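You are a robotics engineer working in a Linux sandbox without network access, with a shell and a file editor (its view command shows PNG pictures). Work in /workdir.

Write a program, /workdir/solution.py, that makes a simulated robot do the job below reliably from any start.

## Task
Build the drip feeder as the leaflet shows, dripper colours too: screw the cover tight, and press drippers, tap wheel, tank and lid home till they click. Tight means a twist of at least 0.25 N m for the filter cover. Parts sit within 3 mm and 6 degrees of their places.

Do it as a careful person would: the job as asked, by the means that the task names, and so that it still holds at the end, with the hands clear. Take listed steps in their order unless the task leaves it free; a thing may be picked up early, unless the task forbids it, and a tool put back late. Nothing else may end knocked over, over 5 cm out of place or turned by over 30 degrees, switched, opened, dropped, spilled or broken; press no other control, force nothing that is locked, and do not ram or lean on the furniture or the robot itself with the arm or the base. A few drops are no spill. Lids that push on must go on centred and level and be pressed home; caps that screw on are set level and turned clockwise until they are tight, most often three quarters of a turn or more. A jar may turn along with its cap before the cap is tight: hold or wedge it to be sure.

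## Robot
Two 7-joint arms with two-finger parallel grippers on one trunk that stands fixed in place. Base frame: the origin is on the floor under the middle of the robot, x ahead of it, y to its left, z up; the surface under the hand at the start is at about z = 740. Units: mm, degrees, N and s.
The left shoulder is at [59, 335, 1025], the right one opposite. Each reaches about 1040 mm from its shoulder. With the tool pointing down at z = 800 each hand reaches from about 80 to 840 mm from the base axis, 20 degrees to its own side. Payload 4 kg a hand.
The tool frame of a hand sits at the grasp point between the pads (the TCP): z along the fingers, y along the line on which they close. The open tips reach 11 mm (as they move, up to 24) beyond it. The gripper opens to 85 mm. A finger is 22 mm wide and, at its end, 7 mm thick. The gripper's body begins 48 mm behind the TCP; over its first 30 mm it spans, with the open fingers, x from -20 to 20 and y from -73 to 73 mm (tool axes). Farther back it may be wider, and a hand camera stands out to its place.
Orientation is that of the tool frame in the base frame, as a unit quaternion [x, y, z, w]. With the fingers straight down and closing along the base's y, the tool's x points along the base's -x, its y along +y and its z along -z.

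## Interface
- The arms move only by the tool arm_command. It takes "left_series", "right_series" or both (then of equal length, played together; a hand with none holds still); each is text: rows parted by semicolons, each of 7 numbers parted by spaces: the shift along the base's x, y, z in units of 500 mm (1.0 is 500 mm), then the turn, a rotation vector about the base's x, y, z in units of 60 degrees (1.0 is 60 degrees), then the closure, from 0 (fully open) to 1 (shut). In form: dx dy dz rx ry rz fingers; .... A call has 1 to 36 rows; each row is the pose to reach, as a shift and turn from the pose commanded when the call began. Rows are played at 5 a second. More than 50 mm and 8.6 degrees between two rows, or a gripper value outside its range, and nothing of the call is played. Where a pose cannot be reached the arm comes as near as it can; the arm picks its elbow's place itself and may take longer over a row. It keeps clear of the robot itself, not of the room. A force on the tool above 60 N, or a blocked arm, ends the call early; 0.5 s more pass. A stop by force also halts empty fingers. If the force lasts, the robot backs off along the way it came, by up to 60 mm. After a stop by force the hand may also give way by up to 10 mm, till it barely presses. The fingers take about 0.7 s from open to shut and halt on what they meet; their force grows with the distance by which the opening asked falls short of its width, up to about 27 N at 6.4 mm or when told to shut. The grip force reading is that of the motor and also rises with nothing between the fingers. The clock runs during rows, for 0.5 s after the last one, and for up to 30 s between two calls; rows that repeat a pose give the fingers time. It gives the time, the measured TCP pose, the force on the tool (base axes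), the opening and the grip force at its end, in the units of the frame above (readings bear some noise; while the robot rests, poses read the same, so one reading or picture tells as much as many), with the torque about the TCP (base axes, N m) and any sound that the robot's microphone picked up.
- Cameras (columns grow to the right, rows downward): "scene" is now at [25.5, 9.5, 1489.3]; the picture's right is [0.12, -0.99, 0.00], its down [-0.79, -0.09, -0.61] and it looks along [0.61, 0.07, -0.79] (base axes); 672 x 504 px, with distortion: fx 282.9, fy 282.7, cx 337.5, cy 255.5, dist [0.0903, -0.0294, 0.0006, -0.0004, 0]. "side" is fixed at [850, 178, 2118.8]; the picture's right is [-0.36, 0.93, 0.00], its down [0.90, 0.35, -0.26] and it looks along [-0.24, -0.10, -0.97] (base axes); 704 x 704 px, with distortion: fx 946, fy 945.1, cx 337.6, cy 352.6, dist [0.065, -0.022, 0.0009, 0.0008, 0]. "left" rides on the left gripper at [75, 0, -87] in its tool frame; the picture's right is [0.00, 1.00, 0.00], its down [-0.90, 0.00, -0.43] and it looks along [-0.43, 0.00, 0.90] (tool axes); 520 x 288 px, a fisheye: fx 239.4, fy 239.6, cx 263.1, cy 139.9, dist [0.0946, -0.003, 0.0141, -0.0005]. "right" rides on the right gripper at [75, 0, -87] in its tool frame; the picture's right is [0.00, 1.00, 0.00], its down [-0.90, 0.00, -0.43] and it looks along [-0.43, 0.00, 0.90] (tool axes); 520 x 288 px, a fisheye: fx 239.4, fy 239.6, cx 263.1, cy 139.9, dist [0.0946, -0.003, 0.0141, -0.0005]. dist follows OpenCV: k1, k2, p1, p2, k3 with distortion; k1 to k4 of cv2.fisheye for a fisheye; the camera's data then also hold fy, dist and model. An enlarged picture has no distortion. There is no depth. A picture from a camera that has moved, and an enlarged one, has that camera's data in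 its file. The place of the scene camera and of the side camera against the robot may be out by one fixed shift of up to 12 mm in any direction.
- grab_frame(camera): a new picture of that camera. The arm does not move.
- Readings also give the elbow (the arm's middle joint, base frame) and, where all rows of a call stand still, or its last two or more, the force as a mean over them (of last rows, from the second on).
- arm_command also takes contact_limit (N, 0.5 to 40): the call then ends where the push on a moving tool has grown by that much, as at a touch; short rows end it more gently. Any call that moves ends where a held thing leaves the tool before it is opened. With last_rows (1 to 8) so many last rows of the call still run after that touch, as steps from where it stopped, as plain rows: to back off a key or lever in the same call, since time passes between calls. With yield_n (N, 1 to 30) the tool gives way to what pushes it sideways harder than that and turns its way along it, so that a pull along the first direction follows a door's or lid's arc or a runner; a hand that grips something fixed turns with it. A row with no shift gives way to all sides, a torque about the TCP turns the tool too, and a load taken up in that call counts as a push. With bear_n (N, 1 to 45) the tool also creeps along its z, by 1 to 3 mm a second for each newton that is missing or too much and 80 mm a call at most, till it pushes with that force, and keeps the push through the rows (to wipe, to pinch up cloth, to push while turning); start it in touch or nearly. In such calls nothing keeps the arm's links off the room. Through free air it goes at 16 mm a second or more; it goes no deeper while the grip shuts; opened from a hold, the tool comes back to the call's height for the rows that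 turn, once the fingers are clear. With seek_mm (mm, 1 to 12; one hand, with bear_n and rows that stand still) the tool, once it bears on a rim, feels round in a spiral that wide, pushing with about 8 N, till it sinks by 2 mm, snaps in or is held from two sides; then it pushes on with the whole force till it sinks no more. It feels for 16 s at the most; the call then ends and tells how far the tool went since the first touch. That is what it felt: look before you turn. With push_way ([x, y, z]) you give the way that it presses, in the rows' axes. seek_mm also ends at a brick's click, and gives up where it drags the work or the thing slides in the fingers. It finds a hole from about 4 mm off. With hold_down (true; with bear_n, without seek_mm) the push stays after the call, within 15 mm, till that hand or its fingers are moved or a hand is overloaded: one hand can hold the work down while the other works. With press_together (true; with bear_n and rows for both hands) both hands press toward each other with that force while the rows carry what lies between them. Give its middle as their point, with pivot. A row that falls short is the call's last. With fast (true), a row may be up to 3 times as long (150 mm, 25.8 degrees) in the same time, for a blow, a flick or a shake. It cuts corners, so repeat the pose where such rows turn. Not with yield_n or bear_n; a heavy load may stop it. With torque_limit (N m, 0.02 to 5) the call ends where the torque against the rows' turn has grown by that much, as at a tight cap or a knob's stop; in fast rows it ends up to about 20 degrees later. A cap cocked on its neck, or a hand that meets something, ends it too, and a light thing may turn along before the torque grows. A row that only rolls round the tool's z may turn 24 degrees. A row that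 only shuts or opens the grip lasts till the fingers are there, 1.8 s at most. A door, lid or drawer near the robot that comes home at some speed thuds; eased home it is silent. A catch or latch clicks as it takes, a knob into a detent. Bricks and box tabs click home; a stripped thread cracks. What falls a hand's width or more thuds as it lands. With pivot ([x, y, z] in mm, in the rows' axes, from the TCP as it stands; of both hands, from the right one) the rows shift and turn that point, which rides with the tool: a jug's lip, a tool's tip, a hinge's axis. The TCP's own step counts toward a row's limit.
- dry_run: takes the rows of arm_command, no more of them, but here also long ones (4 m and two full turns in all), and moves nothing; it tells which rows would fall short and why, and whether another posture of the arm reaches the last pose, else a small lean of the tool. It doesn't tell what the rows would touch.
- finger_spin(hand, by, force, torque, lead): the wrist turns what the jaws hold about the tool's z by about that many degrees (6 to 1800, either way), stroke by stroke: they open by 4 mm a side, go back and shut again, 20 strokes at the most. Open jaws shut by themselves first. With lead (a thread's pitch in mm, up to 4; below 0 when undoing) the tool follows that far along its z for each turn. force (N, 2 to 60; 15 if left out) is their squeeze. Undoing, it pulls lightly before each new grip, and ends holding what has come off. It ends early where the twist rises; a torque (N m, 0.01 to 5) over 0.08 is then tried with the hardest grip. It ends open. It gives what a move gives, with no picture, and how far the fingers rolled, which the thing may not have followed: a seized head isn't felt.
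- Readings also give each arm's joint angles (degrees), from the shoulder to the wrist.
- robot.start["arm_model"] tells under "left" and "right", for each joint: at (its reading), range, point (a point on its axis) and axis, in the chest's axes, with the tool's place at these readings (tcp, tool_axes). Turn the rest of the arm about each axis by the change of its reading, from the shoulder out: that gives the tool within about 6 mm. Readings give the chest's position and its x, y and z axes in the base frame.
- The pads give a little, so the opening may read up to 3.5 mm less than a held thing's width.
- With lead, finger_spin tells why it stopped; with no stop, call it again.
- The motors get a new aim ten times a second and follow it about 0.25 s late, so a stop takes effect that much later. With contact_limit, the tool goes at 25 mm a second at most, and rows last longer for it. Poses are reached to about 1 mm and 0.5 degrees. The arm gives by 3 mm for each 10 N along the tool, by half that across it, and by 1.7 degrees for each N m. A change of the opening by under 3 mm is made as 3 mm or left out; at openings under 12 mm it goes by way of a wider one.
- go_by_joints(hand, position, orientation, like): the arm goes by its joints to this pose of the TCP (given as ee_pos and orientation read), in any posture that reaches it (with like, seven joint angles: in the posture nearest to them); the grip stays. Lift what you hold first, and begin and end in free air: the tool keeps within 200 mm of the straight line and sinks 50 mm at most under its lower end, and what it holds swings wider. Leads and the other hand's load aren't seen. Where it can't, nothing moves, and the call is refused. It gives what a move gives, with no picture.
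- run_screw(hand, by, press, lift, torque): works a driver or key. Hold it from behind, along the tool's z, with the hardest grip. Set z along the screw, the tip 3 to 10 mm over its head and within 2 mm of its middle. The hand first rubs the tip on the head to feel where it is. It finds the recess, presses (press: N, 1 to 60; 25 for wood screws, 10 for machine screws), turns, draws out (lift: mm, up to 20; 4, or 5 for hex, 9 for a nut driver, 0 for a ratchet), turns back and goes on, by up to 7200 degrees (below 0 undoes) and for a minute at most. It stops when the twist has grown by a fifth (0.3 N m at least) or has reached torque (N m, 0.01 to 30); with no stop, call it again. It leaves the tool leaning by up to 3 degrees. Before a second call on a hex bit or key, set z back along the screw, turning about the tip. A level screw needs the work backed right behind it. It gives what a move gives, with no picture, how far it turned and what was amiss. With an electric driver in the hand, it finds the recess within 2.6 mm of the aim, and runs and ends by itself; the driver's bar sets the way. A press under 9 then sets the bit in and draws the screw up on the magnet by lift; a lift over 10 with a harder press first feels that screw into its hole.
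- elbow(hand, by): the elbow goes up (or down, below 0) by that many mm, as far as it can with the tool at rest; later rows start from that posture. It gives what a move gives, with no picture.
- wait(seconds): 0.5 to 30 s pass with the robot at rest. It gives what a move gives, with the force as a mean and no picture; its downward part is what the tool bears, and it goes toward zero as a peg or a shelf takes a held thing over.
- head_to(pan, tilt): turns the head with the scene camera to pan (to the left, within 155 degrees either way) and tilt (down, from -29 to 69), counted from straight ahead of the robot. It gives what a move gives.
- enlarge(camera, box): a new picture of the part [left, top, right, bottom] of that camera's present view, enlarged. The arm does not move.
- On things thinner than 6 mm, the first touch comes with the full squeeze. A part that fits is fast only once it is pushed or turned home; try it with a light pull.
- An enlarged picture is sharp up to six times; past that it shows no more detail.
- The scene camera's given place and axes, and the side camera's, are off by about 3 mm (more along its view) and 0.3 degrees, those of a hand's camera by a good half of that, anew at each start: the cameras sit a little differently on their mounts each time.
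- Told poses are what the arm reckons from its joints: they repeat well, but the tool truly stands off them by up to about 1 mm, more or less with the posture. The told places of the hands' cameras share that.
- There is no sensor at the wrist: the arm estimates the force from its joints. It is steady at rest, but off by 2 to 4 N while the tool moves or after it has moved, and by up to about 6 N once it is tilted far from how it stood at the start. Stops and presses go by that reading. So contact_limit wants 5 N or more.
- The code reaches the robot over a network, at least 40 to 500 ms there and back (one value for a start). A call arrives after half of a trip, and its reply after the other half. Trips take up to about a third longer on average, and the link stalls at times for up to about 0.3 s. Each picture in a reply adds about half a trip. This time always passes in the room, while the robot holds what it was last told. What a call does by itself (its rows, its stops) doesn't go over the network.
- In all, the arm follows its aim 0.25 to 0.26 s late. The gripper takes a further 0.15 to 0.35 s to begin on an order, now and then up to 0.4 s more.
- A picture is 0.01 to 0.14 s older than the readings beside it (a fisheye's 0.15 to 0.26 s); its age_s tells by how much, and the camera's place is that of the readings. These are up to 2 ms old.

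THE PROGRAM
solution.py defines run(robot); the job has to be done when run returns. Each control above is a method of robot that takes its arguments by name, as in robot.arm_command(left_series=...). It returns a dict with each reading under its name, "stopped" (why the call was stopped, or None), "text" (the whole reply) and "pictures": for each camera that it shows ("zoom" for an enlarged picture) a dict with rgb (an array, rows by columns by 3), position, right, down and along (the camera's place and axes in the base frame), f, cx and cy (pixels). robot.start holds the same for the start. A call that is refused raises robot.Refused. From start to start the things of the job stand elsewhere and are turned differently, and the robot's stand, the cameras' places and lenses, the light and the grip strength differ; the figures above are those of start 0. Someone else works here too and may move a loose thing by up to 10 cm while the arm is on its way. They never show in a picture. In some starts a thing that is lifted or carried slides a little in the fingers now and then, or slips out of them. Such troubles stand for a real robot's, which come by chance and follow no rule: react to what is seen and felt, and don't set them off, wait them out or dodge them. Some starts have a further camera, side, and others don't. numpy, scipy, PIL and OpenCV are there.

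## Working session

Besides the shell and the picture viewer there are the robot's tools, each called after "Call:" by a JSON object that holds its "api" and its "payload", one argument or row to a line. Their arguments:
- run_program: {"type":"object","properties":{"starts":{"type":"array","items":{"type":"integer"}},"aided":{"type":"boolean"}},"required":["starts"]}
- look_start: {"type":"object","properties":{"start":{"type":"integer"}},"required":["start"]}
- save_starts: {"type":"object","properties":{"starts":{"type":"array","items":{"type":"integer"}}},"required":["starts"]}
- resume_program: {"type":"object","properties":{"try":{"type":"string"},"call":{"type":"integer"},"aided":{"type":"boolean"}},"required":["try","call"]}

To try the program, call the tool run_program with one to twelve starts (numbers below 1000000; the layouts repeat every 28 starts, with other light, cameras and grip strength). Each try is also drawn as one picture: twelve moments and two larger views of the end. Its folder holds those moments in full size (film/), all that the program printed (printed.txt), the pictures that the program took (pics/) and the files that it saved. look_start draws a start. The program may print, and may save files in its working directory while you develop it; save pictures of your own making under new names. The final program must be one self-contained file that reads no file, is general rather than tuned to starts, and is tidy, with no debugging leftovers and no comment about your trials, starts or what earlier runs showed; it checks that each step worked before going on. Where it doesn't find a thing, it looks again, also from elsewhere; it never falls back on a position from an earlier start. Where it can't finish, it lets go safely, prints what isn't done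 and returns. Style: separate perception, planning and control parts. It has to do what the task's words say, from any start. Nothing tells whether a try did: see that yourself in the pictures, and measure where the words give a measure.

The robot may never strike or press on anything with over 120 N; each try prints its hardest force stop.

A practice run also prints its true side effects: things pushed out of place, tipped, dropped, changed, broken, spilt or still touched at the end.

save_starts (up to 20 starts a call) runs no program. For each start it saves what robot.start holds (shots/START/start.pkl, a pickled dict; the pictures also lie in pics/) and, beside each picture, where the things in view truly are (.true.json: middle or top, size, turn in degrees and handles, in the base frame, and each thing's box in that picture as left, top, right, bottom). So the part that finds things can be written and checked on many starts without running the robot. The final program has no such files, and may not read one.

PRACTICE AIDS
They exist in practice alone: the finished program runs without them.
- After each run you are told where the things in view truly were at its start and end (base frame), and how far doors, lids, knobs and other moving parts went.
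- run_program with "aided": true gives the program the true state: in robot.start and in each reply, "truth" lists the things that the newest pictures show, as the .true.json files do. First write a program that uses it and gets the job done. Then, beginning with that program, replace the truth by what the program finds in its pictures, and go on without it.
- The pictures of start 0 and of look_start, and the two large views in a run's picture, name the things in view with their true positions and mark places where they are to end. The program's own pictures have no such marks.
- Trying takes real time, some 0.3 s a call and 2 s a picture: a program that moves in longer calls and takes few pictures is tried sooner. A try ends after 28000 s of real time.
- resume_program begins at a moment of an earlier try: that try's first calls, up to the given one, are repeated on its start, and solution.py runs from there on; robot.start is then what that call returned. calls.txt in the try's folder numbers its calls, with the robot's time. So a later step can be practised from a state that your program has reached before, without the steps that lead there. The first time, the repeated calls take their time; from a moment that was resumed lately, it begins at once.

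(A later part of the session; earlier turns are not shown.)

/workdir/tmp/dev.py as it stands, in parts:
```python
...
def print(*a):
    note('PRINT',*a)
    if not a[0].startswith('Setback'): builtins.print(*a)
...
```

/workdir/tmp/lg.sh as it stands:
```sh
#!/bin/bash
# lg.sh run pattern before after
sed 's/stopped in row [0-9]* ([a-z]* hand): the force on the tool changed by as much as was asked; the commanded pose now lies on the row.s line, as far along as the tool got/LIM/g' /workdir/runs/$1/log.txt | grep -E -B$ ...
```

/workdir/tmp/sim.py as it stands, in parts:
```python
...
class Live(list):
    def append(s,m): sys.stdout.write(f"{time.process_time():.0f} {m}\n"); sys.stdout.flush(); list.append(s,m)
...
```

Call:
{"api": "run_program", "payload": {
  "starts": [82,75],
  "aided": true
}}

```text
start 82: the program ran to its end; ended at 282 s after 112 calls; force stops 0; side effects: none; picture: runs/022_start82/film.png
truly, at the start (base frame, mm): filter screen middle [524.0, 318.0, 766.0], turned -16.0 degrees; orange seal middle [692.0, 54.0, 756.0], turned -163.0 degrees; filter cover middle [565.0, 231.0, 774.0], turned -2.0 degrees; feed tank middle [651.0, 359.0, 767.0], turned 7.0 degrees; tank lid middle [705.0, 145.0, 763.0], turned -90.0 degrees; tap wheel middle [666.0, -339.0, 757.0], turned 140.0 degrees; red dripper middle [527.0, -197.0, 760.0], turned 96.0 degrees; green dripper middle [424.0, -85.0, 750.0], turned 175.0 degrees; blue dripper middle [457.0, -414.0, 750.0], turned 1.0 degrees; red dripper middle [533.0, -317.0, 760.0], turned 139.0 degrees; blue dripper middle [526.0, -408.0, 750.0], turned 9.0 degrees; green dripper middle [539.0, -240.0, 760.0], turned -15.0 degrees; feeder base middle [557.0, -40.0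, 780.0], turned -90.0 degrees; plywood board middle [590.0, -40.0, 755.0], turned -90.0 degrees; drip feeder leaflet middle [851.0, -30.0, 873.0], turned -90.0 degrees
truly, at the end (base frame, mm): filter screen middle [524.0, 318.0, 766.0], turned -16.0 degrees; orange seal middle [692.0, 54.0, 756.0], turned -163.0 degrees; filter cover middle [565.0, 231.0, 774.0], turned -2.0 degrees; feed tank middle [651.0, 359.0, 767.0], turned 7.0 degrees; tank lid middle [705.0, 145.0, 763.0], turned -90.0 degrees; tap wheel middle [666.0, -339.0, 757.0], turned 140.0 degrees; red dripper middle [527.0, -197.0, 760.0], turned 96.0 degrees; green dripper middle [424.0, -85.0, 750.0], turned 175.0 degrees; blue dripper middle [457.0, -414.0, 750.0], turned 1.0 degrees; red dripper middle [533.0, -317.0, 760.0], turned 139.0 degrees; blue dripper middle [526.0, -408.0, 750.0], turned 9.0 degrees; green dripper middle [539.0, -240.0, 760.0], turned -15.0 degrees; feeder base middle [557.0, -40.0, 780.0], turned -90.0 degrees; plywood board middle [590.0, -40.0, 755.0], turned -90.0 degrees; drip feeder leaflet middle [851.0, -30.0, 873.0], turned -90.0 degrees
ok 7 bad 1

start 75: the program ran to its end; ended at 299 s after 119 calls; force stops 0; side effects: none; picture: runs/022_start75/film.png
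truly, at the start (base frame, mm): filter screen middle [555.0, 245.0, 776.0], turned -90.0 degrees; orange seal middle [739.0, 79.0, 756.0], turned -40.0 degrees; filter cover middle [519.0, 374.0, 774.0], turned 77.0 degrees; feed tank middle [808.0, 359.0, 767.0], turned -8.0 degrees; tank lid middle [738.0, 197.0, 763.0], turned 54.0 degrees; tap wheel middle [753.0, -205.0, 757.0], turned 174.0 degrees; red dripper middle [479.0, -62.0, 750.0], turned -97.0 degrees; green dripper middle [637.0, -302.0, 750.0], turned -119.0 degrees; blue dripper middle [581.0, -235.0, 760.0], turned -166.0 degrees; red dripper middle [588.0, -314.0, 750.0], turned -54.0 degrees; blue dripper middle [572.0, -99.0, 760.0], turned 84.0 degrees; green dripper middle [508.0, -312.0, 750.0], turned -4.0 degrees; feeder base middle [607.0, 60.0, 780.0], turned -90.0 degrees; plywood board middle [640.0, 60.0, 755.0], turned -90.0 degrees; straining cloth middle [620.0, -451.0, 760.0], its own corners [[586.0, -395.0, 741.0], [571.0, -495.0, 741.0], [642.0, -530.0, 741.0], [678.0, -355.0, 741.0]], 29% lying open
truly, at the end (base frame, mm): filter screen middle [555.0, 245.0, 776.0], turned -90.0 degrees; orange seal middle [739.0, 79.0, 756.0], turned -40.0 degrees; filter cover middle [519.0, 374.0, 774.0], turned 77.0 degrees; feed tank middle [808.0, 359.0, 767.0], turned -8.0 degrees; tank lid middle [738.0, 197.0, 763.0], turned 54.0 degrees; tap wheel middle [753.0, -205.0, 757.0], turned 174.0 degrees; red dripper middle [479.0, -62.0, 750.0], turned -97.0 degrees; green dripper middle [637.0, -302.0, 750.0], turned -119.0 degrees; blue dripper middle [581.0, -235.0, 760.0], turned -166.0 degrees; red dripper middle [588.0, -314.0, 750.0], turned -54.0 degrees; blue dripper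 middle [572.0, -99.0, 760.0], turned 84.0 degrees; green dripper middle [508.0, -312.0, 750.0], turned -4.0 degrees; feeder base middle [607.0, 60.0, 780.0], turned -90.0 degrees; plywood board middle [640.0, 60.0, 755.0], turned -90.0 degrees; drip feeder leaflet middle [917.0, 54.0, 873.0], turned -90.0 degrees
ok 9 bad 0
```

```bash
cd /workdir && grep -E "PROBE|WAYP|dry|out of reach" runs/022_start82/log.txt | cut -c1-260; echo; grep -E "PROBE|WAYP|dry" runs/022_start75/log.txt | cut -c1-120
```

```text
  #35 t74 l 20 p [554.9  -3.  900.3] F [ 0.1 -2.2  1.5] Tz -0.03 o 70.3 g 0.0 left hand out of reach, approached as far as the arm can: row 1 (row 1: joint 7 at its end (1 is at the shoulder); short by 0.0 mm and 3.0 degrees)
PROBE joints [   8.5   79.8 -105.5   63.1   87.7  108.2  175.2] [554.9  -3.  900.3] [[-0.364, 0.9314, 0.0017], [0.9314, 0.364, -0.0011], [-0.0017, 0.0011, -1.0]]
PROBE ok 0.08
  WAYPOINTS
PROBE visit the left hand finds no clear way
  #42 t97 l 20 p [559.5 -67.4 899.2] F [ 0.9 -1.2  0.7] Tz 0.11 o 70.3 g 0.0 left hand out of reach, approached as far as the arm can: row 1 (row 1: joint 7 at its end (1 is at the shoulder); short by 0.0 mm and 6.0 degrees)
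PROBE joints [  63.    73.6   95.8   53.4  -80.   104.1 -175.4] [559.5 -67.4 899.2] [[-0.9775, 0.2109, 0.004], [0.2109, 0.9775, -0.0004], [-0.004, 0.0004, -1.0]]
  WAYPOINTS
PROBE FAIL the left hand finds no clear way
PROBE parked
  #48 t117 r 20 p [529.6 -27.6 900. ] F [1.9 1.  2.5] Tz 0.14 o 70.3 g 0.0 right hand out of reach, approached as far as the arm can: row 4 (row 4: joint 6, 7 at its end (1 is at the shoulder); short by 1.0 mm and 4.0 degrees)
PROBE joints [   6.2   85.5 -116.3   73.1  -86.5 -116.8  175.6] [529.6 -27.6 900. ] [[0.258, 0.9661, 0.0009], [0.9661, -0.258, -0.0044], [-0.004, 0.002, -1.0]]
  WAYPOINTS
PROBE ok 1.24
  #60 t150 l 20 p [528.3 -61.  900. ] F [ 0.9 -1.5 -0.1] Tz -0.04 o 70.3 g 0.0 left hand out of reach, approached as far as the arm can: row 3 (row 3: joint 6, 7 at its end (1 is at the shoulder); short by 1.0 mm and 7.0 degrees)
PROBE joints [  23.6   81.2 -108.6   47.    96.2  117.4  175.2] [528.3 -61.  900. ] [[-0.402, 0.9145, -0.0457], [0.9057, 0.4044, 0.1274], [0.135, 0.0098, -0.9908]]
  WAYPOINTS
PROBE ok 1.18
  #72 t182 r 20 p [507.7 -55.8 899.7] F [0.4 0.6 0.3] Tz 0.16 o 70.3 g 0.0 right hand out of reach, approached as far as the arm can: row 13 (row 13: joint 6, 7 at its end (1 is at the shoulder); short by 0.0 mm and 6.0 degrees)
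PROBE joints [   2.    86.  -116.9   81.7   90.4  117.3  175.4] [507.7 -55.8 899.7] [[-0.1776, -0.9841, 0.0097], [-0.9841, 0.1775, -0.0023], [0.0005, -0.01, -0.9999]]
  WAYPOINTS
PROBE ok 0.33
  #88 t223 l 20 p [552.7 -71.4 899.7] F [-0.8 -1.1 -0.1] Tz -0.11 o 70.3 g 0.0 left hand out of reach, approached as far as the arm can: row 9 (row 9: joint 7 at its end (1 is at the shoulder); short by 0.0 mm and 8.0 degrees)
PROBE joints [  24.4   78.9 -102.7   33.    87.7  112.4  175.2] [552.7 -71.4 899.7] [[-0.5576, 0.8159, -0.1527], [0.822, 0.5683, 0.0353], [0.1156, -0.1059, -0.9876]]
PROBE ok 0.08
  WAYPOINTS
PROBE visit the left hand finds no clear way
  #96 t245 l 20 p [594.6 -28.8 900.1] F [ 0.3 -2.7  0.4] Tz 0.05 o 70.3 g 0.1 left hand out of reach, approached as far as the arm can: row 6 (row 6: joint 7 at its end (1 is at the shoulder); short by 0.0 mm and 7.0 degrees)
PROBE joints [ 15.4  76.5 -95.8  44.6  83.9 105.  175.4] [594.6 -28.8 900.1] [[-0.5448, 0.8384, -0.0182], [0.8382, 0.5451, 0.0167], [0.024, -0.0062, -0.9997]]
PROBE ok 0.03
  #104 t263 r 20 p [589.1 -73.1 900.1] F [ 2.1 -1.4  0.4] Tz 0.07 o 70.3 g 0.1 right hand out of reach, approached as far as the arm can: row 1 (row 1: joint 7 at its end (1 is at the shoulder); short by 0.0 mm and 4.0 degrees)
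PROBE joints [  65.3   85.2  118.    80.6  -86.4  103.2 -175.5] [589.1 -73.1 900.1] [[-0.9427, 0.237, 0.2347], [0.212, 0.969, -0.127], [-0.2576, -0.0699, -0.9637]]
  WAYPOINTS
PROBE ok 0.48

  WAYPOINTS
PROBE joints [  20.    42.    -6.7   72.4 -175.2  -65.8 -175.4] [579.4 102.5 900.4] [[0.8519, -0.5236, 0.0014], [-0.5236
PROBE ok 0.14
PROBE joints [  19.9   78.9 -103.3   36.   -86.  -107.   175.4] [615.8  46.6 899.4] [[0.6163, 0.7875, -0.0045], [0.7875,
  WAYPOINTS
PROBE ok 0.39
PROBE joints [  -2.1   78.9 -103.5   61.2  -92.7 -106.9  175. ] [619.9  98.2 900.7] [[0.5621, -0.827, 0.0117], [-0.827, 
PROBE ok 0.14
PROBE joints [ 17.8  77.6 -99.   44.   87.9 105.4 175.1] [590.4  50.8 899.6] [[-0.5291, -0.8485, 0.0012], [-0.8485, 0.52
PROBE ok 0.08
PROBE joints [  33.9   53.7    2.2   48.5 -174.8  -80.2 -175.7] [610.8  14.7 900.7] [[0.79, -0.6123, 0.0314], [-0.611, -
PROBE ok 0.13
PROBE joints [  35.9   51.7    3.2   52.9 -175.3  -80.6 -175.4] [580.2  16.1 900.4] [[0.7728, -0.6347, -0.0042], [-0.626
PROBE ok 0.14
PROBE joints [  52.    72.9   90.2   40.4  -74.2   98.1 -175.2] [650.7  18.3 899.9] [[-0.9652, -0.2422, 0.0983], [-0.248
  WAYPOINTS
PROBE ok 1.65
PROBE joints [  62.1   71.8   95.    76.8  -83.5   82.4 -175.7] [656.5  41.3 899.5] [[-0.9284, -0.1904, 0.319], [-0.2291
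  WAYPOINTS
PROBE ok 0.92
PROBE joints [ 23.3  75.1 -87.7  29.9  83.6 100.9 175.2] [631.8  62.4 900.4] [[-0.6632, -0.7466, 0.0528], [-0.7482, 0.66
PROBE ok 0.03
```

```bash
cd /workdir && for s in 59 72 76; do echo "### $s"; tmp/lg.sh 021_start$s "fingers missed" 9 4 200; done; for s in 78 79; do echo "### $s"; tmp/lg.sh 021_start$s "not where it was" 6 5 200; done
```

```text
### 59
prepared head [-2.9 -7.3  3. ] feeder [556.7 -40.2 749.2] 0.8 board [588.3 -39.5 750. ] cams [ 2.2  0.  -4.9] [ 2.7  0.  -4.2]
== blue dripper fit right c4.6 at [ 439.5 -416.2  750.7] ax [ 0.7 -0.  -0.7] mid [-3.5 -0.  23.8] open 36.5 z [ 0.4  0.5 -0.7] gz [ 0.5 -0.5 -0.7] 6.0s
  #29 t68 r 14 p [ 398.3 -468.4  816.9] F [-0.3  0.7 -0.1] Tz -0.15 o 36.8 g 0.1
 d1 again blue dripper moved [ 1.1 -0.8 -0.4] ax [-0.6, -0.8, -0.0] s 0.83 err [-1.4 -0.9  0.3] tilt 90/90
  #31 t70 r 2 p [ 399.2 -472.6  813.8] F [-0.4  0.  -0.7] Tz 0.03 o 36.8 g 0.0
  #32 t71 r 3 p [ 416.2 -449.8  785.8] F [ 0.2  0.7 -0.9] Tz -0.13 o 36.8 g 0.0
  #33 t74 r 8 contact_limit=8 p [ 429.1 -432.3  764.8] F [-0.7  0.4 -1.6] Tz -0.16 o 36.8 g 0.0
  #34 t75 r 3 p [ 429.1 -432.5  765. ] F [-0.8  0.3 -1.7] Tz -0.16 o 0.0 g 27.3
  #35 t77 r 4 p [ 399.4 -472.3  813.7] F [-0.7  1.7 -0.3] Tz -0.36 o 0.0 g 27.5
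PRINT Setback: the fingers missed the blue dripper.
  #37 t80 r 12 p [ 380.7 -559.4 1000.5] F [-0.6  0.7  1.5] Tz -0.29 o 0.0 g 27.4
 d2 survey 12/12 16s [89, 80, 87, 70, 84, 75, 80, 58, 85, 83, 75, 70]
== green dripper fit right c4.6 at [417.2 -93.3 750.1] ax [ 0.7 -0.  -0.7] mid [-3.5 -0.  23.8] open 36.5 z [ 0.3 -0.6 -0.7] gz [-0.1  0.7 -0.7] 6.3s
  #47 t110 r 16 p [382.8 -33.8 812.8] F [-1.1  1.7  1. ] Tz -0.02 o 36.8 g 0.1
### 72
== green dripper fit right c5.1 at [ 470.  -260.4  750.1] ax [ 1.  -0.  -0.2] mid [-7.   0.  20.3] open 36.5 z [-0.1  0.2 -1. ] gz [ 1.  -0.  -0.2] 3.5s
  #80 t156 l 12 p [379.5 560.3 999.9] F [ 0.8 -1.3 -0.4] Tz -0.04 o 25.9 g 0.0
  #82 t161 r 19 p [ 481.8 -284.3  837. ] F [ 1.1  1.1 -1. ] Tz 0.16 o 36.5 g 0.1
 d15 again green dripper moved [0.4 0.2 0.2] ax [0.43, -0.9, -0.01] s 0.88 err [ 0.3 -0.2  0.3] tilt 90/90
  #84 t163 r 2 p [ 481.5 -285.6  835.5] F [ 0.2  1.4 -1.4] Tz 0.21 o 36.5 g 0.0
  #85 t165 r 3 p [ 478.7 -276.8  798. ] F [-0.1  1.2 -0.2] Tz 0.29 o 36.5 g 0.1
  #86 t167 r 8 contact_limit=8 p [ 475.5 -270.6  768.1] F [ 0.4  1.2 -0.1] Tz 0.23 o 36.5 g 0.0
  #87 t169 r 3 p [ 475.2 -270.8  768. ] F [ 0.5  1.6 -0.8] Tz 0.21 o 0.0 g 27.9
  #88 t170 r 4 p [ 482.9 -285.5  837.5] F [-0.3  1.  -1.6] Tz 0.07 o 0.0 g 27.6
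PRINT Setback: the fingers missed the green dripper.
  #90 t174 r 12 p [ 379.1 -559.6  999.9] F [ 1.1  1.8 -0.2] Tz 0.04 o 0.0 g 27.8
 d16 survey 10/10 28s [78, 82, 77, 72, 78, 73, 58, 80, 72, 71]
== green dripper fit right c4.7 at [ 413.9 -224.4  750.1] ax [-0.7  0.  -0.7] mid [ 3.5  0.  23.8] open 36.5 z [-0.6  0.3 -0.7] gz [ 0.7 -0.  -0.7] 3.8s
  #100 t210 r 23 p [ 475.5 -255.3  813.5] F [ 0.1 -0.7  0.1] Tz 0.26 o 36.7 g 0.1
### 76
  #217 t413 r 22 p [ 380.3 -560.1 1000.1] F [ 0.2 -0.8  0. ] Tz -0.07 o 37.5 g 0.1
  WAYPOINTS
  #219 t422 l 36 p [529.  265.8 889.6] F [ 0.6  0.2 -0.4] Tz -0.06 o 46.5 g 0.1
 d51 again filter screen moved [ 1.2 -1.3  0.4] ax [-0.0, 0.0, 1.0] s 0.63 err [-0.2 -0.   0.4] tilt 0/0
  #221 t425 l 2 p [531.  265.6 889.8] F [ 1.   0.4 -0.3] Tz -0.06 o 46.5 g 0.1
  #222 t426 l 3 p [530.8 265.4 849.8] F [0.6 0.3 0.4] Tz -0.15 o 46.5 g 0.0
  #223 t428 l 7 contact_limit=8 p [530.6 264.2 819.7] F [0.9 1.6 0.4] Tz -0.03 o 46.5 g 0.0
  #224 t430 l 3 p [531.2 264.3 819.9] F [1.  1.4 1. ] Tz -0.01 o 0.0 g 21.2
  #225 t432 l 4 p [530.6 265.6 890.9] F [ 0.8  0.8 -0.9] Tz -0.07 o 0.0 g 20.9
PRINT Setback: the fingers missed the filter screen.
  #227 t435 l 11 p [380.1 559.6 999.5] F [ 2.4 -0.1 -0.1] Tz 0.06 o 0.0 g 21.2
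 d52 survey 5/5 17s [81, 85, 80, 65, 72]
== filter screen fit left c3.2 at [517.2 184.2 775.9] ax [ 0. -0. -1.] mid [-0.   0.  43.7] open 46.0 z [ 0. -0. -1.] gz [ 0.  0. -1.] 8.4s
  #237 t467 l 13 p [517.  184.2 889.5] F [1.3 0.2 0. ] Tz -0.15 o 46.0 g 0.0
### 78
 inserted True [-0.3  0.2  0.4]
  #232 t417 r 3 p [591.3 -47.8 813.8] F [ 0.4  1.  -1.2] Tz 0.08 o 37.6 g 0.0
  #233 t419 r 6 p [590.5 -43.2 865.8] F [ 1.5  1.1 -1.1] Tz -0.07 o 37.6 g 0.0
== filter screen fit right c2.9 at [504.7 195.2 775.9] ax [ 0.  0. -1.] mid [ 0.  -0.  43.7] open 46.0 z [ 0.  0. -1.] gz [ 0.  0. -1.] 7.6s
  #235 t429 r 9 p [504.3 195.  889.1] F [ 0.3 -1.2 -1.6] Tz 0.09 o 45.6 g 0.0
 d54 again filter screen NONE err [-59.3 -49.8  -0.1] tilt 0/0
PRINT Setback: the filter screen is not where it was.
  #238 t437 r 24 p [ 379.9 -559.9 1000. ] F [ 1.6  1.6 -0.1] Tz 0.12 o 45.6 g 0.1
 d55 survey 5/5 24s [82, 80, 81, 81, 70]
== filter screen fit left c3.8 at [564.7 244.4 775.9] ax [ 0. -0. -1.] mid [ 0.   0.  43.7] open 46.0 z [ 0.  0. -1.] gz [ 0.  0. -1.] 4.7s
  #248 t472 l 18 p [564.2 244.2 889.4] F [-1.6  2.1  0.7] Tz 0.04 o 46.4 g 0.0
 d56 again filter screen moved [ 0.6  0.2 -0.1] ax [-0.0, 0.0, 1.0] s 0.67 err [ 1.2 -0.4 -0.1] tilt 0/0
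### 79
 inserted True [ 2.6 -0.4 -0.8]
  #130 t269 r 3 p [552.8 -36.9 812.1] F [ 1.8  0.4 -0.9] Tz 0.17 o 25.9 g 0.0
  #131 t271 r 6 p [505.1 -27.  836.4] F [ 1.7 -0.4 -0.5] Tz -0.08 o 25.9 g 0.1
== red dripper SHIFT right c1.1 at [ 597.9 -299.5  750.1] ax [-0.  1.  0.] mid [ 4.  -0.1 15.2] open 54.88 z [ 0.  0. -1.] gz [ 0.2 -0.  -1. ] 4.9s
  #133 t279 r 14 p [ 599.  -303.7  834.6] F [-0.7 -0.4 -1.1] Tz 0.2 o 55.1 g 0.0
 d29 again red dripper NONE err [71.9  8.5 -0.9] tilt 90/90
PRINT Setback: the red dripper is not where it was.
  #136 t285 r 15 p [ 379.8 -559.7 1000.2] F [ 0.2 -1.2  0.6] Tz 0.2 o 55.1 g 0.0
 d30 survey 8/8 13s [70, 77, 85, 76, 86, 75, 82, 64]
== red dripper fit right c6.0 at [ 525.4 -308.7  750.1] ax [ 0.8 -0.  -0.5] mid [-3.5 -0.  23.8] open 30.5 z [-0.5 -0.1 -0.8] gz [-0.4  0.7 -0.5] 1.3s
  #146 t306 r 12 p [ 577.9 -298.1  827.2] F [-0.8 -1.7  2.8] Tz 0.05 o 29.9 g 0.1
 d31 again red dripper moved [ 0.4  1.1 -0.4] ax [0.98, 0.19, -0.0] s 0.74 err [-0.2  0.4 -1.3] tilt 90/90
```

```bash
cd /workdir && tmp/lg.sh 021_start71 "inserted False" 14 12 170 | cut -c1-260; echo; echo; tmp/lg.sh 021_start81 "inserted False" 18 14 170
```

```text
  #195 t379 r 22 p [508.4 -98.9 847.2] F [-1.2 -0.3  0.2] Tz -0.04 o 20.8 g 34.4
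 d41 held slid [-0.2  0.4 -1.4] swung [ 0.2  0.1 -0.1] s 0.84 err [ 0.3  0.1 -0.9] tilt 1/1
 d42 mate (array([-0.2,  0.4, -1.6]), -0.0) hit 1224 sup 0.77
 d43 mate (array([ 0.2, -0.2, -0.1]), 0.0) hit 673 sup 0.68
  #199 t382 r 4 contact_limit=8 p [508.7 -98.3 830.1] F [-0.8 -0.7 -0.7] Tz -0.1 o 20.8 g 35.0
 d44 held slid [ 0.1 -0.4  0.3] swung [ 0. -0. -0.] s 0.82 err [ 0.3  0.2 -1.2] tilt 0/0
 d45 mate (array([0. , 0.2, 0.1]), -0.0) hit 1097 sup 0.76
 d46 mate (array([ 0.3, -0.3, -0.3]), 0.1) hit 518 sup 0.64
  #203 t384 r 2 contact_limit=8 p [509.5 -98.2 830.1] F [-1.   0.1 -0.9] Tz -0.13 o 20.8 g 34.7
  #204 t387 r 12 contact_limit=6 p [509.9 -99.  812.1] F [-1.3 -2.1  1.1] Tz 0.03 o 20.8 g 34.8 STOP LIM LIM
  #205 t389 r 8 bear_n=12 push_way=[0, 0, -1] p [509.8 -98.9 811.9] F [-3.6 -4.7 11.7] Tz -0.03 o 20.8 g 35.5
  #206 t391 r 8 bear_n=18 push_way=[0, 0, -1] p [509.8 -98.8 811.9] F [-5.5 -5.6 17.6] Tz 0.0 o 20.8 g 34.8
  #207 t393 r 8 bear_n=25 push_way=[0, 0, -1] p [509.8 -98.7 811.8] F [-7.3 -6.4 25.1] Tz -0.01 o 20.8 g 33.8
  #208 t396 r 8 bear_n=34 push_way=[0, 0, -1] p [509.8 -98.6 811.8] F [-9.9 -7.4 34.2] Tz 0.0 o 20.8 g 35.4
 inserted False [ 0.4 -0.4  0.8]
  #209 t398 r 6 p [508.9 -97.5 826.8] F [-1.2 -1.3 -0.6] Tz 0.09 o 20.8 g 34.6
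 d47 held slid [-0.4  0.3  0.3] swung [-0.1 -2.4  0. ] s 0.84 err [ 0.7  0.  -1.9] tilt 1/1
 d48 mate (array([-0.1,  0.3, -0.1]), -0.1) hit 1033 sup 0.73
 d49 mate (array([ 0.4, -0.3, -0.1]), 0.1) hit 477 sup 0.62
  #213 t400 r 2 contact_limit=8 p [510.1 -98.8 830.7] F [-0.9 -1.2 -1.1] Tz 0.14 o 20.8 g 35.1
 d50 held slid [ 0.6  0.1 -0.5] swung [ 0.1  0.  -0.1] s 0.84 err [ 0.4 -0.2 -1.1] tilt 0/0
 d51 mate (array([-0.5,  0.4,  0.1]), -0.1) hit 1052 sup 0.72
 d52 mate (array([ 0.2, -0.1,  0.1]), 0.1) hit 549 sup 0.68
  #217 t402 r 2 contact_limit=8 p [510.  -98.5 829.6] F [-1.2 -0.8 -1.3] Tz 0.16 o 20.8 g 34.5
  #218 t405 r 11 contact_limit=6 p [509.9 -99.5 812.1] F [ 0.1 -1.9 -0.1] Tz 0.04 o 20.8 g 34.8 STOP LIM LIM
  #219 t407 r 8 bear_n=12 push_way=[0, 0, -1] p [509.8 -99.4 811.9] F [-1.6 -3.4 11.9] Tz 0.03 o 20.8 g 34.9
  #220 t410 r 8 bear_n=18 push_way=[0, 0, -1] p [509.8 -99.4 811.9] F [-3.  -4.2 17.4] Tz 0.05 o 20.8 g 35.0
  #221 t412 r 8 bear_n=25 push_way=[0, 0, -1] p [509.8 -99.3 811.8] F [-4.8 -5.1 24.7] Tz 0.03 o 20.8 g 34.4
  #222 t414 r 8 bear_n=34 push_way=[0, 0, -1] p [509.8 -99.2 811.8] F [-7.2 -6.3 34. ] Tz 0.05 o 20.8 g 34.9
 inserted False [ 0.1 -0.3  0.3]
  #223 t416 r 6 p [509.3 -98.7 825.9] F [-2.  -0.8 -1. ] Tz -0.04 o 20.8 g 35.1
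 d53 held slid [-0.1 -0.5  0.4] swung [-0.4 -3.2  0.3] s 0.82 err [ 0.1 -0.7 -1.4] tilt 3/3
 d54 mate (array([-0.2,  0. , -0.1]), -0.1) hit 1019 sup 0.72
 d55 mate (array([ 0.4, -0.1, -0.1]), 0.1) hit 501 sup 0.66
  #227 t418 r 2 contact_limit=8 p [510.3 -99.1 831.8] F [-2.3 -0.2 -0.7] Tz -0.12 o 20.8 g 35.1
 d56 held slid [-0.4  0.7 -0. ] swung [-0. -0.  0.] s 0.83 err [ 0.2 -0.  -2. ] tilt 0/0
 d57 mate (array([-0.3,  0.4,  0.2]), -0.1) hit 1131 sup 0.77
 d58 mate (array([ 0.3, -0.2,  0.2]), 0.0) hit 558 sup 0.73
  #231 t421 r 2 contact_limit=8 p [510.9 -99.3 831.2] F [-1.2 -0.4 -0.7] Tz -0.24 o 20.8 g 34.5
  #232 t423 r 11 contact_limit=6 p [ 510.8 -100.2  812.9] F [ 2.3 -0.2  1.4] Tz -0.13 o 20.8 g 34.4 STOP LIM LIM
  #233 t426 r 8 bear_n=12 push_way=[0, 0, -1] p [511.  -99.7 812.6] F [-0.2 -2.3 12.3] Tz -0.17 o 20.8 g 34.5
  #234 t428 r 8 bear_n=18 push_way=[0, 0, -1] p [511.1 -99.6 812.4] F [-2.  -2.2 17.5] Tz -0.16 o 20.8 g 34.6


  #176 t380 r 3 p [407.1 -67.7 780.4] F [-1.4  0.8 -1. ] Tz -0.07 o 36.4 g 0.1
  #177 t382 r 7 contact_limit=8 p [396.9 -45.4 763.1] F [-0.8 -0.8 -0.1] Tz -0.02 o 36.4 g 0.0
  #178 t384 r 3 p [397.1 -45.6 763.1] F [-0.8 -1.  -0.4] Tz -0.03 o 20.4 g 41.1
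  #179 t386 r 5 p [397.1 -45.3 814.3] F [-1.2  1.3 -1.5] Tz 0.01 o 20.4 g 41.2
  #181 t391 r 20 p [ 509.1 -128.7  847.1] F [ 1.   0.1 -0.6] Tz 0.0 o 20.4 g 40.5
 d39 held slid [-0.6 -0.1 -0.8] swung [-0.2  0.   0.2] s 0.9 err [ 0.5 -0.8 -0.4] tilt 1/1
 d40 mate (array([-0.9,  0.5, -1. ]), -0.3) hit 1008 sup 0.8
 d41 mate (array([0. , 0.1, 0.4]), 0.1) hit 403 sup 0.65
  #185 t395 r 3 contact_limit=8 p [ 509.1 -128.6  831.5] F [ 0.3 -0.1 -0.4] Tz -0.07 o 20.4 g 40.4
 d42 held slid [ 0.2 -0.1  0.3] swung [ 0.1 -0.2 -0. ] s 0.84 err [ 0.2 -0.9 -0.5] tilt 0/0
 d43 mate (array([ 0.1, -0.3, -0.4]), -0.2) hit 897 sup 0.72
 d44 mate (array([0. , 0. , 0.4]), 0.3) hit 365 sup 0.61
  #189 t399 r 2 contact_limit=8 p [ 509.1 -129.7  831.2] F [ 0.6  0.5 -0.4] Tz -0.09 o 20.4 g 40.9
  #190 t402 r 11 contact_limit=6 p [ 509.7 -129.9  812.9] F [ 0.2 -0.2  0.7] Tz 0.01 o 20.4 g 40.8 STOP LIM LIM
  #191 t404 r 8 bear_n=12 push_way=[0, 0, -1] p [ 509.8 -129.9  812. ] F [-0.9 -2.8 11.3] Tz 0.0 o 20.4 g 40.8
  #192 t407 r 8 bear_n=18 push_way=[0, 0, -1] p [ 509.7 -129.9  811.9] F [-2.9 -3.6 19.1] Tz 0.05 o 20.4 g 40.6
  #193 t409 r 8 bear_n=25 push_way=[0, 0, -1] p [ 509.7 -129.8  811.9] F [-4.3 -4.2 25. ] Tz 0.06 o 20.4 g 41.3
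  #194 t412 r 8 bear_n=34 push_way=[0, 0, -1] p [ 509.7 -129.7  811.8] F [-6.7 -5.2 34.8] Tz 0.07 o 20.4 g 40.4
 inserted False [ 0.5 -0.8 -0.9]
  #195 t414 r 6 p [ 508.2 -127.2  828.8] F [-0.6  2.2 -1.7] Tz -0.07 o 20.4 g 40.6
 d45 held slid [0.1 0.2 0.4] swung [ 0.2 -2.1 -0.1] s 0.87 err [ 0.4 -0.2 -0.7] tilt 1/1
 d46 mate (array([ 0. ,  0.5, -0.6]), -0.2) hit 877 sup 0.73
 d47 mate (array([ 0.2, -0. ,  0.1]), 0.2) hit 368 sup 0.64
  #199 t417 r 2 contact_limit=8 p [ 510.2 -129.6  831.9] F [-0.2  2.3 -1.4] Tz -0.09 o 20.4 g 40.6
 d48 held slid [-0.   0.2 -0.1] swung [-0.2  0.1  0.1] s 0.89 err [ 0.4 -0.1 -0.7] tilt 0/0
 d49 mate (array([-0.1, -0.2, -0.1]), -0.2) hit 984 sup 0.77
 d50 mate (array([-0. ,  0. ,  0.4]), 0.2) hit 409 sup 0.68
  #203 t420 r 2 contact_limit=8 p [ 509.3 -129.3  831.9] F [ 0.2  1.7 -1.2] Tz -0.09 o 20.4 g 40.6
  #204 t423 r 11 contact_limit=6 p [ 509.7 -130.4  813.6] F [1.1 0.3 1. ] Tz -0.09 o 20.4 g 41.2 STOP LIM LIM
  #205 t426 r 8 bear_n=12 push_way=[0, 0, -1] p [ 509.8 -129.9  813.2] F [ 0.  -0.9 12.4] Tz -0.15 o 20.4 g 41.1
  #206 t428 r 8 bear_n=18 push_way=[0, 0, -1] p [ 509.9 -130.4  812.1] F [-0.9 -2.7 18.5] Tz 0.02 o 20.4 g 40.7 heard: snap
  #207 t431 r 8 bear_n=18 push_way=[0, 0, -1] p [ 510.  -130.3  812.1] F [-0.6 -2.6 17.4] Tz 0.04 o 20.4 g 40.3
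 inserted True [ 0.8 -0.9 -1.1]
```

```bash
cd /workdir && cat > tmp/t50.py <<'E'
import glob,re,numpy as np
rows=[]
for f in sorted(glob.glob('runs/01[6-9]_*/log.txt')+glob.glob('runs/02[01]_*/log.txt')):
    cur=None;done=False
    for l in open(f):
        m=re.match(r'== (\w+) (\w+) fit.*gz \[(.*?)\]',l)
        if m: cur=m[2]; gz=np.array(m[3].split(),float); done=False
        if l.startswith(' inserted False'): done=False
        m=re.search(r'bear_n=(\d+) push_way=\S+ \S+ \S+ p \[(.*?)\] F \[(.*?)\]',l)
        if m and cur=='dripper' and not done and 'seek' not in l:
            F=np.array(m[3].split(),float); s='snap' in l
            rows.append((int(m[1]),np.hypot(*F[:2])/F[2],s,gz[2],F[:2]@gz[:2]/max(np.hypot(*gz[:2]),1e-6)/F[2]))
            done=s
        elif 'snap' in l: done=True
R=np.array(rows)
for f in (12,18,25,34):
    r=R[R[:,0]==f]
    print(f,len(r),[f'{a:.2f}:{int(r[(r[:,1]>=a)&(r[:,1]<a+.1),2].sum())}/{((r[:,1]>=a)&(r[:,1]<a+.1)).sum()}' for a in np.arange(0,.7,.1)])
r=R[R[:,0]==18]
for g in np.arange(-1,0.05,.1):
    q=r[abs(r[:,3]-g)<.05]
    if len(q): print(round(g,1),len(q),q[:,2].mean().round(2),q[:,4].mean().round(2),q[:,4].std().round(2))
E
python3 tmp/t50.py
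```

```text
12 222 ['0.00:0/24', '0.10:2/50', '0.20:6/57', '0.30:9/37', '0.40:4/34', '0.50:5/15', '0.60:1/3']
18 195 ['0.00:13/14', '0.10:44/48', '0.20:53/62', '0.30:37/41', '0.40:18/20', '0.50:5/5', '0.60:4/4']
25 20 ['0.00:1/1', '0.10:4/4', '0.20:1/4', '0.30:7/9', '0.40:2/2', '0.50:0/0', '0.60:0/0']
34 5 ['0.00:0/0', '0.10:0/0', '0.20:0/2', '0.30:0/3', '0.40:0/0', '0.50:0/0', '0.60:0/0']
-1.0 8 1.0 0.0 0.0
-0.8 9 0.33 -0.03 0.14
-0.7 35 0.94 -0.09 0.12
-0.6 1 0.0 -0.33 0.0
-0.5 10 1.0 -0.09 0.11
-0.4 70 0.94 -0.06 0.15
-0.2 62 0.89 -0.15 0.18
```

```bash
cd /workdir && sed -n 1,330p src/b_models.py
```

```text
# ----------------------------------------------------------------------------------------
# Models: solids, the kit's parts, the fixtures and the gripper
# ----------------------------------------------------------------------------------------

TABLE_Z, BOARD_Z = 740.0, 750.0


def box_distance(excess):
    return norm(np.maximum(excess, 0)) + np.minimum(excess.max(-1), 0)


def slab_crossing(starts, ways, half):
    """After how many of their `ways` lines enter and leave the range from -half to half."""
    ways = np.where(np.abs(ways) < 1e-9, 1e-9, ways)
    return -starts / ways - half / np.abs(ways), -starts / ways + half / np.abs(ways)


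class Cylinder:
    def __init__(self, centre, axis, half, radius):
        self.centre, self.axis, self.half, self.radius = centre, axis, half, radius
        self.extent = half * np.abs(axis) + radius * np.sqrt(np.maximum(1 - axis ** 2, 0))

    def distance(self, points):
        offset = points - self.centre
        height = offset @ self.axis
        radius = np.sqrt(np.maximum((offset ** 2).sum(-1) - height ** 2, 0))
        return box_distance(np.stack([radius - self.radius, np.abs(height) - self.half], -1))

    def crossing(self, points, ways, skin):
        """How far along their ways lines from these points enter and leave it, under its skin."""
        across = np.array(basis(self.axis)).T
        offset, drift = (points - self.centre) @ across, ways @ across
        room = (self.radius - skin) ** 2 - norm(offset) ** 2 + (offset * unit(drift)).sum(-1) ** 2
        side = slab_crossing((offset * unit(drift)).sum(-1), norm(drift), np.sign(room) * np.sqrt(np.abs(room)))
        ends = slab_crossing((points - self.centre) @ self.axis, ways @ self.axis, self.half - skin)
        return np.maximum(side[0], ends[0]), np.minimum(side[1], ends[1])

    def corners(self):
        return np.vstack([circle(self.centre + h * self.axis, self.axis, self.radius, 16)[0]
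                          for h in (-self.half, self.half)])


class Box:
    SIGNS = np.array(list(itertools.product((-1, 1), repeat=3)))

    def __init__(self, frame, low, high):
        self.half = (vec(*high) - low) / 2
        self.centre, self.R = frame.to_world(self.half + low), frame.R
        self.extent = np.abs(self.R) @ self.half

    def distance(self, points):
        return box_distance(np.abs((points - self.centre) @ self.R) - self.half)

    def crossing(self, points, ways, skin):
        enter, leave = slab_crossing((points - self.centre) @ self.R, ways @ self.R, self.half - skin)
        return enter.max(-1), leave.min(-1)

    def corners(self):
        return self.centre + (self.SIGNS * self.half) @ self.R.T

    def edges(self, spacing):
        corners = self.corners()
        return [segment(corners[a], corners[b], spacing) for a, b in itertools.combinations(range(8), 2)
                if a ^ b in (1, 2, 4)]


class Heap:
    """Crumpled cloth, known by the signed distance to its outline on a grid over the table."""
    HEIGHT = 70.0

    def __init__(self, origin, cell, outline_distance):
        self.origin, self.cell, self.outline_distance = origin, cell, outline_distance
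        covered = origin + cell * np.argwhere(outline_distance < 8)
        self.extent = vec(*np.ptp(covered, axis=0), self.HEIGHT) / 2
        self.centre = vec(*covered.min(0), TABLE_Z) + self.extent

    def distance(self, points):
        cells = (points[:, :2] - self.origin).T / self.cell
        outside = ndimage.map_coordinates(self.outline_distance, cells, order=1, mode="nearest")
        return np.maximum(outside, 0.7 * (points[:, 2] - TABLE_Z - np.clip(8 - outside, 0, self.HEIGHT)))


@dataclass(frozen=True, eq=False)
class Shape:
    """A turned part. Heights count from its middle, towards the end that is up when built in."""
    name: str
    sections: tuple   # (from, to, radius at from, radius at to, paint); paint None is the part's colour
    bores: tuple      # (from, to, radius)
    rings: tuple      # (height, radius) of the circles that show as edges
    bevels: tuple = ()  # (height, radius) of the circles that show only against the background
    rests: tuple = (0, 90, 180)  # the tilts at which it rests on level ground
    peg: float = 0.0    # how much of it is in a hole when it stands upright
    lobes: int = 0      # how many lobes its widest section has

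    @property
    def half(self):
        return self.sections[-1][1]

    @property
    def radius(self):
        return max(max(section[2:4]) for section in self.sections)

    @property
    def size(self):
        """No point of it lies farther from its middle."""
        return np.hypot(self.half, self.radius)

    @property
    def long(self):
        return self.half > self.radius

    def width_at(self, height):
        return 2 * max(max(r0, r1) for low, high, r0, r1, _ in self.sections if low <= height <= high)


DRIPPER = Shape("dripper",
                ((-19.5, -18.3, 2.9, 4, "black"), (-18.3, -7.7, 4, 4, "black"), (-7.7, -7.1, 9.65, 10.25, None),
                 (-7.1, 7.2, 10.25, 10.25, None), (7.2, 7.8, 10.25, 9.65, None), (7.8, 13.8, 2.4, 2.4, None),
                 (13.8, 19.5, 3.25, 2, None)),
                (), ((-19.6, 2.85), (-7.7, 9.65), (7.8, 9.65), (13.8, 3.25), (19.4, 2)),
                bevels=((-7.1, 10.25), (7.2, 10.25)), peg=11.8)
WHEEL = Shape("tap wheel",
              ((-7, -3.2, 7.8, 8, None), (-3.2, 3.7, 16, 16, None), (3.7, 7, 12, 11.3, None)),
              ((-7, 3, 4.5),),
              ((-6.1, 4.5), (-7.4, 5.5), (-7.4, 7.4), (-3.2, 15.95), (3.7, 15.95), (6.8, 11.3)),
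              bevels=((-6.7, 8),), rests=(0, 180), lobes=8)
SCREEN = Shape("filter screen",
               ((-26, -18, 15, 15, None), (-18, 18, 13.5, 13.5, None), (18, 26, 15, 15, None)),
               ((-26, 26, 11),), ((-25.9, 14.9), (-26, 11), (-18, 14.9), (18, 14.9), (25.9, 14.9), (26, 11)))
SEAL = Shape("orange seal",
             ((-6.5, -5, 8.9, 10.4, None), (-5, -1.4, 10.4, 10.4, None), (-1.4, 5.7, 16, 16, None),
              (5.7, 6.5, 16, 15.3, None)),
             ((-6.5, 6.5, 5),), ((-6.5, 5), (-6.5, 8.9), (-5, 10.4), (-1.5, 10.5), (-1.1, 15.9), (6.5, 15.3), (6.5, 5)),
             bevels=((5.7, 16),))
COVER = Shape("filter cover",
              ((-24.5, 8, 29.3, 29.3, None), (8, 9.65, 29.05, 29.05, None), (9.65, 24.5, 13, 13, None)),
              ((-24.5, 5.25, 27), (10, 24.5, 7.5)),
              ((-24.6, 29.2), (-24.1, 27), (5.25, 27), (5.5, 4.9), (9.6, 28.9), (9.75, 13.05), (24.6, 13.05), (23.6, 7.5)),
              bevels=((8, 29.3),), rests=(0, 90, 137, 180))
TANK = Shape("feed tank",
             ((-59.5, -47.5, 6.9, 6.9, None), (-47.5, -40.5, 10, 27, None), (-40.5, 59.5, 27, 27, None)),
             ((-39.5, 59.5, 25), (-44, -39.5, 10)),
             ((-59.4, 5.5), (-47.5, 6.9), (-44, 3.75), (-39.5, 25), (-40.4, 27), (-37, 27), (59.5, 27), (59.5, 25),
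              *((mark + side, 27) for mark in (-14.9, 6.2, 27.3, 48.4) for side in (-0.5, 0.5))), peg=12)
LID = Shape("tank lid",
            ((-13, -12.4, 29.8, 30, None), (-12.4, -2.4, 30, 30, None), (-2.4, -1, 30, 29.3, None),
             (-1, 11.6, 9, 9, None), (11.6, 13, 9, 8, None)),
            ((-13, -4, 27.45),),
            ((-12.8, 29.8), (-12.2, 27.45), (-4, 27.45), (-4.3, 30), (-1, 29.3), (-0.9, 9.05), (13.1, 8)),
            bevels=((-2.4, 30), (11.6, 9)), rests=(0, 147, 180))

COLOURS = {WHEEL: "yellow", SCREEN: "grey", SEAL: "orange", COVER: "black", TANK: "grey", LID: "yellow"}
DRIPPER_COLOURS = ("red", "green", "blue")
SEARCH_ORDER = (DRIPPER, LID, WHEEL, SEAL, COVER, TANK, SCREEN)   # the plainest to tell come first


@dataclass(frozen=True)
class Fitting:
    """Where a kind of part may be gripped and how it goes in."""
    bands: tuple           # (from, to, cost) of the stretches of its side that the pads may take
    places: tuple          # of its middle when it is home, in the feeder's frame
    entry: float           # how far above its place it would come to rest on its mate's rim
    clicks: bool = False   # it is pressed home till it clicks
    thread: float = 0.0    # how far it is screwed down
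    soft: bool = False     # it has to be held lightly to stay round


FITTINGS = {   # in the leaflet's order
    DRIPPER: Fitting(((-7.7, 7.8, 0),), tuple((-40, 100 - 40 * i, 43.7) for i in range(6)), 11.8, clicks=True),
    WHEEL: Fitting(((-3.2, 3.7, 0),), ((35, -60, 47),), 10, clicks=True),
    SCREEN: Fitting(((18, 26, 0),), ((35, 45, 42),), 44),
    SEAL: Fitting(((-1.4, 6.5, 0),), ((35, 45, 69.4),), 5.1, soft=True),
    COVER: Fitting(((-10, 8, 0), (10, 24.5, 1)), ((35, 45, 70),), 14.5, thread=9.3),
    TANK: Fitting(((-25, 5, 0.3), (-5, 25, 0), (15, 45, 0.3)), ((35, 45, 141),), 13, clicks=True),
    LID: Fitting(((-1, 13, 0), (-13, -1, 1)), ((35, 45, 204),), 9.5, clicks=True),
}


@dataclass(eq=False)
class Part:
    shape: Shape
    colour: str
    centre: np.ndarray
    axis: np.ndarray
    spoke: np.ndarray = field(default_factory=lambda: heading(10))   # towards one of its lobes
    score: float = 0.0
    squash: np.ndarray = field(default_factory=lambda: np.zeros(3))  # the share of its width that it gives

    @property
    def kind(self):
        return self.shape, self.colour

    @property
    def name(self):
        return f"{self.colour} dripper" if self.shape is DRIPPER else self.shape.name

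    def at(self, height):
        return self.centre + height * self.axis

    def moved(self, motion):
        return replace(self, centre=motion.to_world(self.centre), axis=motion.R @ self.axis,
                       spoke=motion.R @ self.spoke, squash=motion.R @ self.squash)

    def upended(self):
        """The part turned over, with its widest section in the same place."""
        low, high = max(self.shape.sections, key=lambda section: section[2] + section[3])[:2]
        return replace(self, centre=self.at(low + high), axis=-self.axis)

    def levelled(self):
        """The part at the tilt at which it would rest on level ground, or None if it is far from any such."""
        tilt = angle_between(self.axis, UP)
        rest = min(self.shape.rests, key=lambda rest: abs(rest - tilt))
        if abs(rest - tilt) > (4 if self.shape.long and rest else 8):
            return None
        return replace(self, axis=turn(basis(self.axis)[0], rest) @ UP)

    def solids(self):
        return [Cylinder(self.at((low + high) / 2), self.axis, (high - low) / 2, max(r0, r1))
                for low, high, r0, r1, _ in self.shape.sections]

    def contains(self, points, skin):
        """Which points lie deeper than `skin` in the material."""
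        height = (points - self.centre) @ self.axis
        radius = norm(points - self.at(height[..., None]))
        inside = np.zeros(height.shape, bool)
        for low, high, r0, r1, _ in self.shape.sections:
            wall = r0 + (r1 - r0) * (height - low) / (high - low)
            inside |= (height > low + skin / 4) & (height < high - skin / 4) & (radius < wall - skin)
        for low, high, r in self.shape.bores:
            inside &= ~((height > low - skin) & (height < high + skin) & (radius < r + skin))
        return inside

    def hulls(self):
        """For each section, points whose convex hull it is."""
        ring = circle(0, self.axis, 1, 24)[0]
        return [np.vstack([self.at(low) + r0 * ring, self.at(high) + r1 * ring])
                for low, high, r0, r1, _ in self.shape.sections]

    def footing(self):
        """Points of its skin that it may rest on; upright, its peg is taken to be in a hole."""
        points = np.vstack(self.hulls())
        sunk = self.shape.peg if self.axis[2] > 0.97 else 0
        return points[(points - self.centre) @ self.axis > sunk - self.shape.half - 0.1]

    def patches(self, eye):
        """Convex patches and their paints, in the order in which to paint them."""
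        level = (eye - self.centre) @ self.axis
        patches = [(abs(level - (low + high) / 2), hull, paint or self.colour)
                   for hull, (low, high, _, _, paint) in zip(self.hulls(), self.shape.sections)]
        patches = [patch[1:] for patch in sorted(patches, key=lambda patch: -patch[0])]
        half = self.shape.half
        return patches + [(circle(self.at(np.sign(level) * half), self.axis, r, 16)[0], "hollow")
                          for low, high, r in self.shape.bores if high - low == 2 * half and abs(level) > half]

    def outline(self, eye):
        """Samples of the edges and limbs that the part itself does not hide."""
        shape = self.shape
        spacing = shape.radius / 8
        curves = [circle(self.at(h), self.axis, r, max(int(7 * r / spacing), 8)) for h, r in shape.bevels + shape.rings]
        soft = sum(len(points) for points, _ in curves[:len(shape.bevels)])
        for low, high, r0, r1, _ in shape.sections:
            if high - low > 3:
                curves += limbs(self.at(low), self.at(high), (r0, r1), eye, spacing)
        points, stretches = join(curves)
        sight = unit(eye - points)[:, None]
        _, wall = Cylinder(self.centre, self.axis, shape.half, shape.radius).crossing(points, sight[:, 0], 0.9)
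        steps = np.c_[np.tile(np.geomspace(0.7, 2 * shape.size, 28), (len(points), 1)), np.maximum(wall, 0.7)]
        shown = ~self.contains(points[:, None] + steps[..., None] * sight, 0.2).any(1)
        shown[:soft] &= ~self.contains((points[:, None] + vec(-1.5, -0.5, 0.5)[:, None] * sight)[:soft], 0.04).any(1)
        points, stretches = points[shown], stretches[shown]
        return self.deformed(points), 10 * (self.deformed(points + stretches / 10) - self.deformed(points))

    def deformed(self, points):
        """Points of the turned shape, moved in to the hollows between its lobes and by its squash."""
        radial = points - self.at(((points - self.centre) @ self.axis)[:, None])
        across = cross(self.axis, self.spoke)
        angle = np.arctan2(radial @ across, radial @ cross(across, self.axis))
        depth = np.clip(1 - 1.35 * np.cos(self.shape.lobes * angle), 0, 2) * (norm(radial) > self.shape.radius - 1)
        return points - depth[:, None] * unit(radial) - np.outer(radial @ unit(self.squash), self.squash)

    def spins(self):
        """The part as it is and, if it has lobes, turned by shares of a lobe."""
        turns = np.arange(3) * 120 / self.shape.lobes if self.shape.lobes else [0.0]
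        return [replace(self, spoke=turn(self.axis, degrees) @ self.spoke) for degrees in turns]


def solids_of(parts):
    return [solid for part in parts for solid in part.solids()]


@dataclass
class Fixture:
    """A thing that stands upright and stays where it is."""
    frame: Frame
    score: float = 0.0

    @property
    def centre(self):
        return self.frame.p

    def moved(self, motion):
        return replace(self, frame=motion @ self.frame)

    def box(self, corners):
        return Box(self.frame, *corners)


class Board(Fixture):
    """The plywood board with its two dripper racks and the tank's stand; z = 0 on its top."""
    colour = "wood"
    SLAB = ((-130, -340, -10), (130, 340, 0))
    BLOCKS = (((-99, -314, 0), (-71, -176, 16)), ((-39, -314, 0), (-11, -176, 16)),
              ((44, 254, 0), (96, 306, 20)))
    HOLES = [((x, y, 16), 4.5) for x in (-85, -25) for y in (-190, -245, -300)] + [((70, 280, 20), 7)]

    def solids(self):
        return [self.box(corners) for corners in (self.SLAB, *self.BLOCKS)]

    def patches(self, eye):
        return [(self.box(self.SLAB).corners(), "wood")]

    def outline(self, eye):
        holes = [circle(self.frame.to_world(centre), UP, radius, 8) for centre, radius in self.HOLES]
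        return unhidden(*join(holes + [edge for box in self.solids() for edge in box.edges(12)]), eye, self.solids())


class Feeder(Fixture):
    """The feeder's base; z = 0 under the middle of its plate, the row of holes towards -x."""
```

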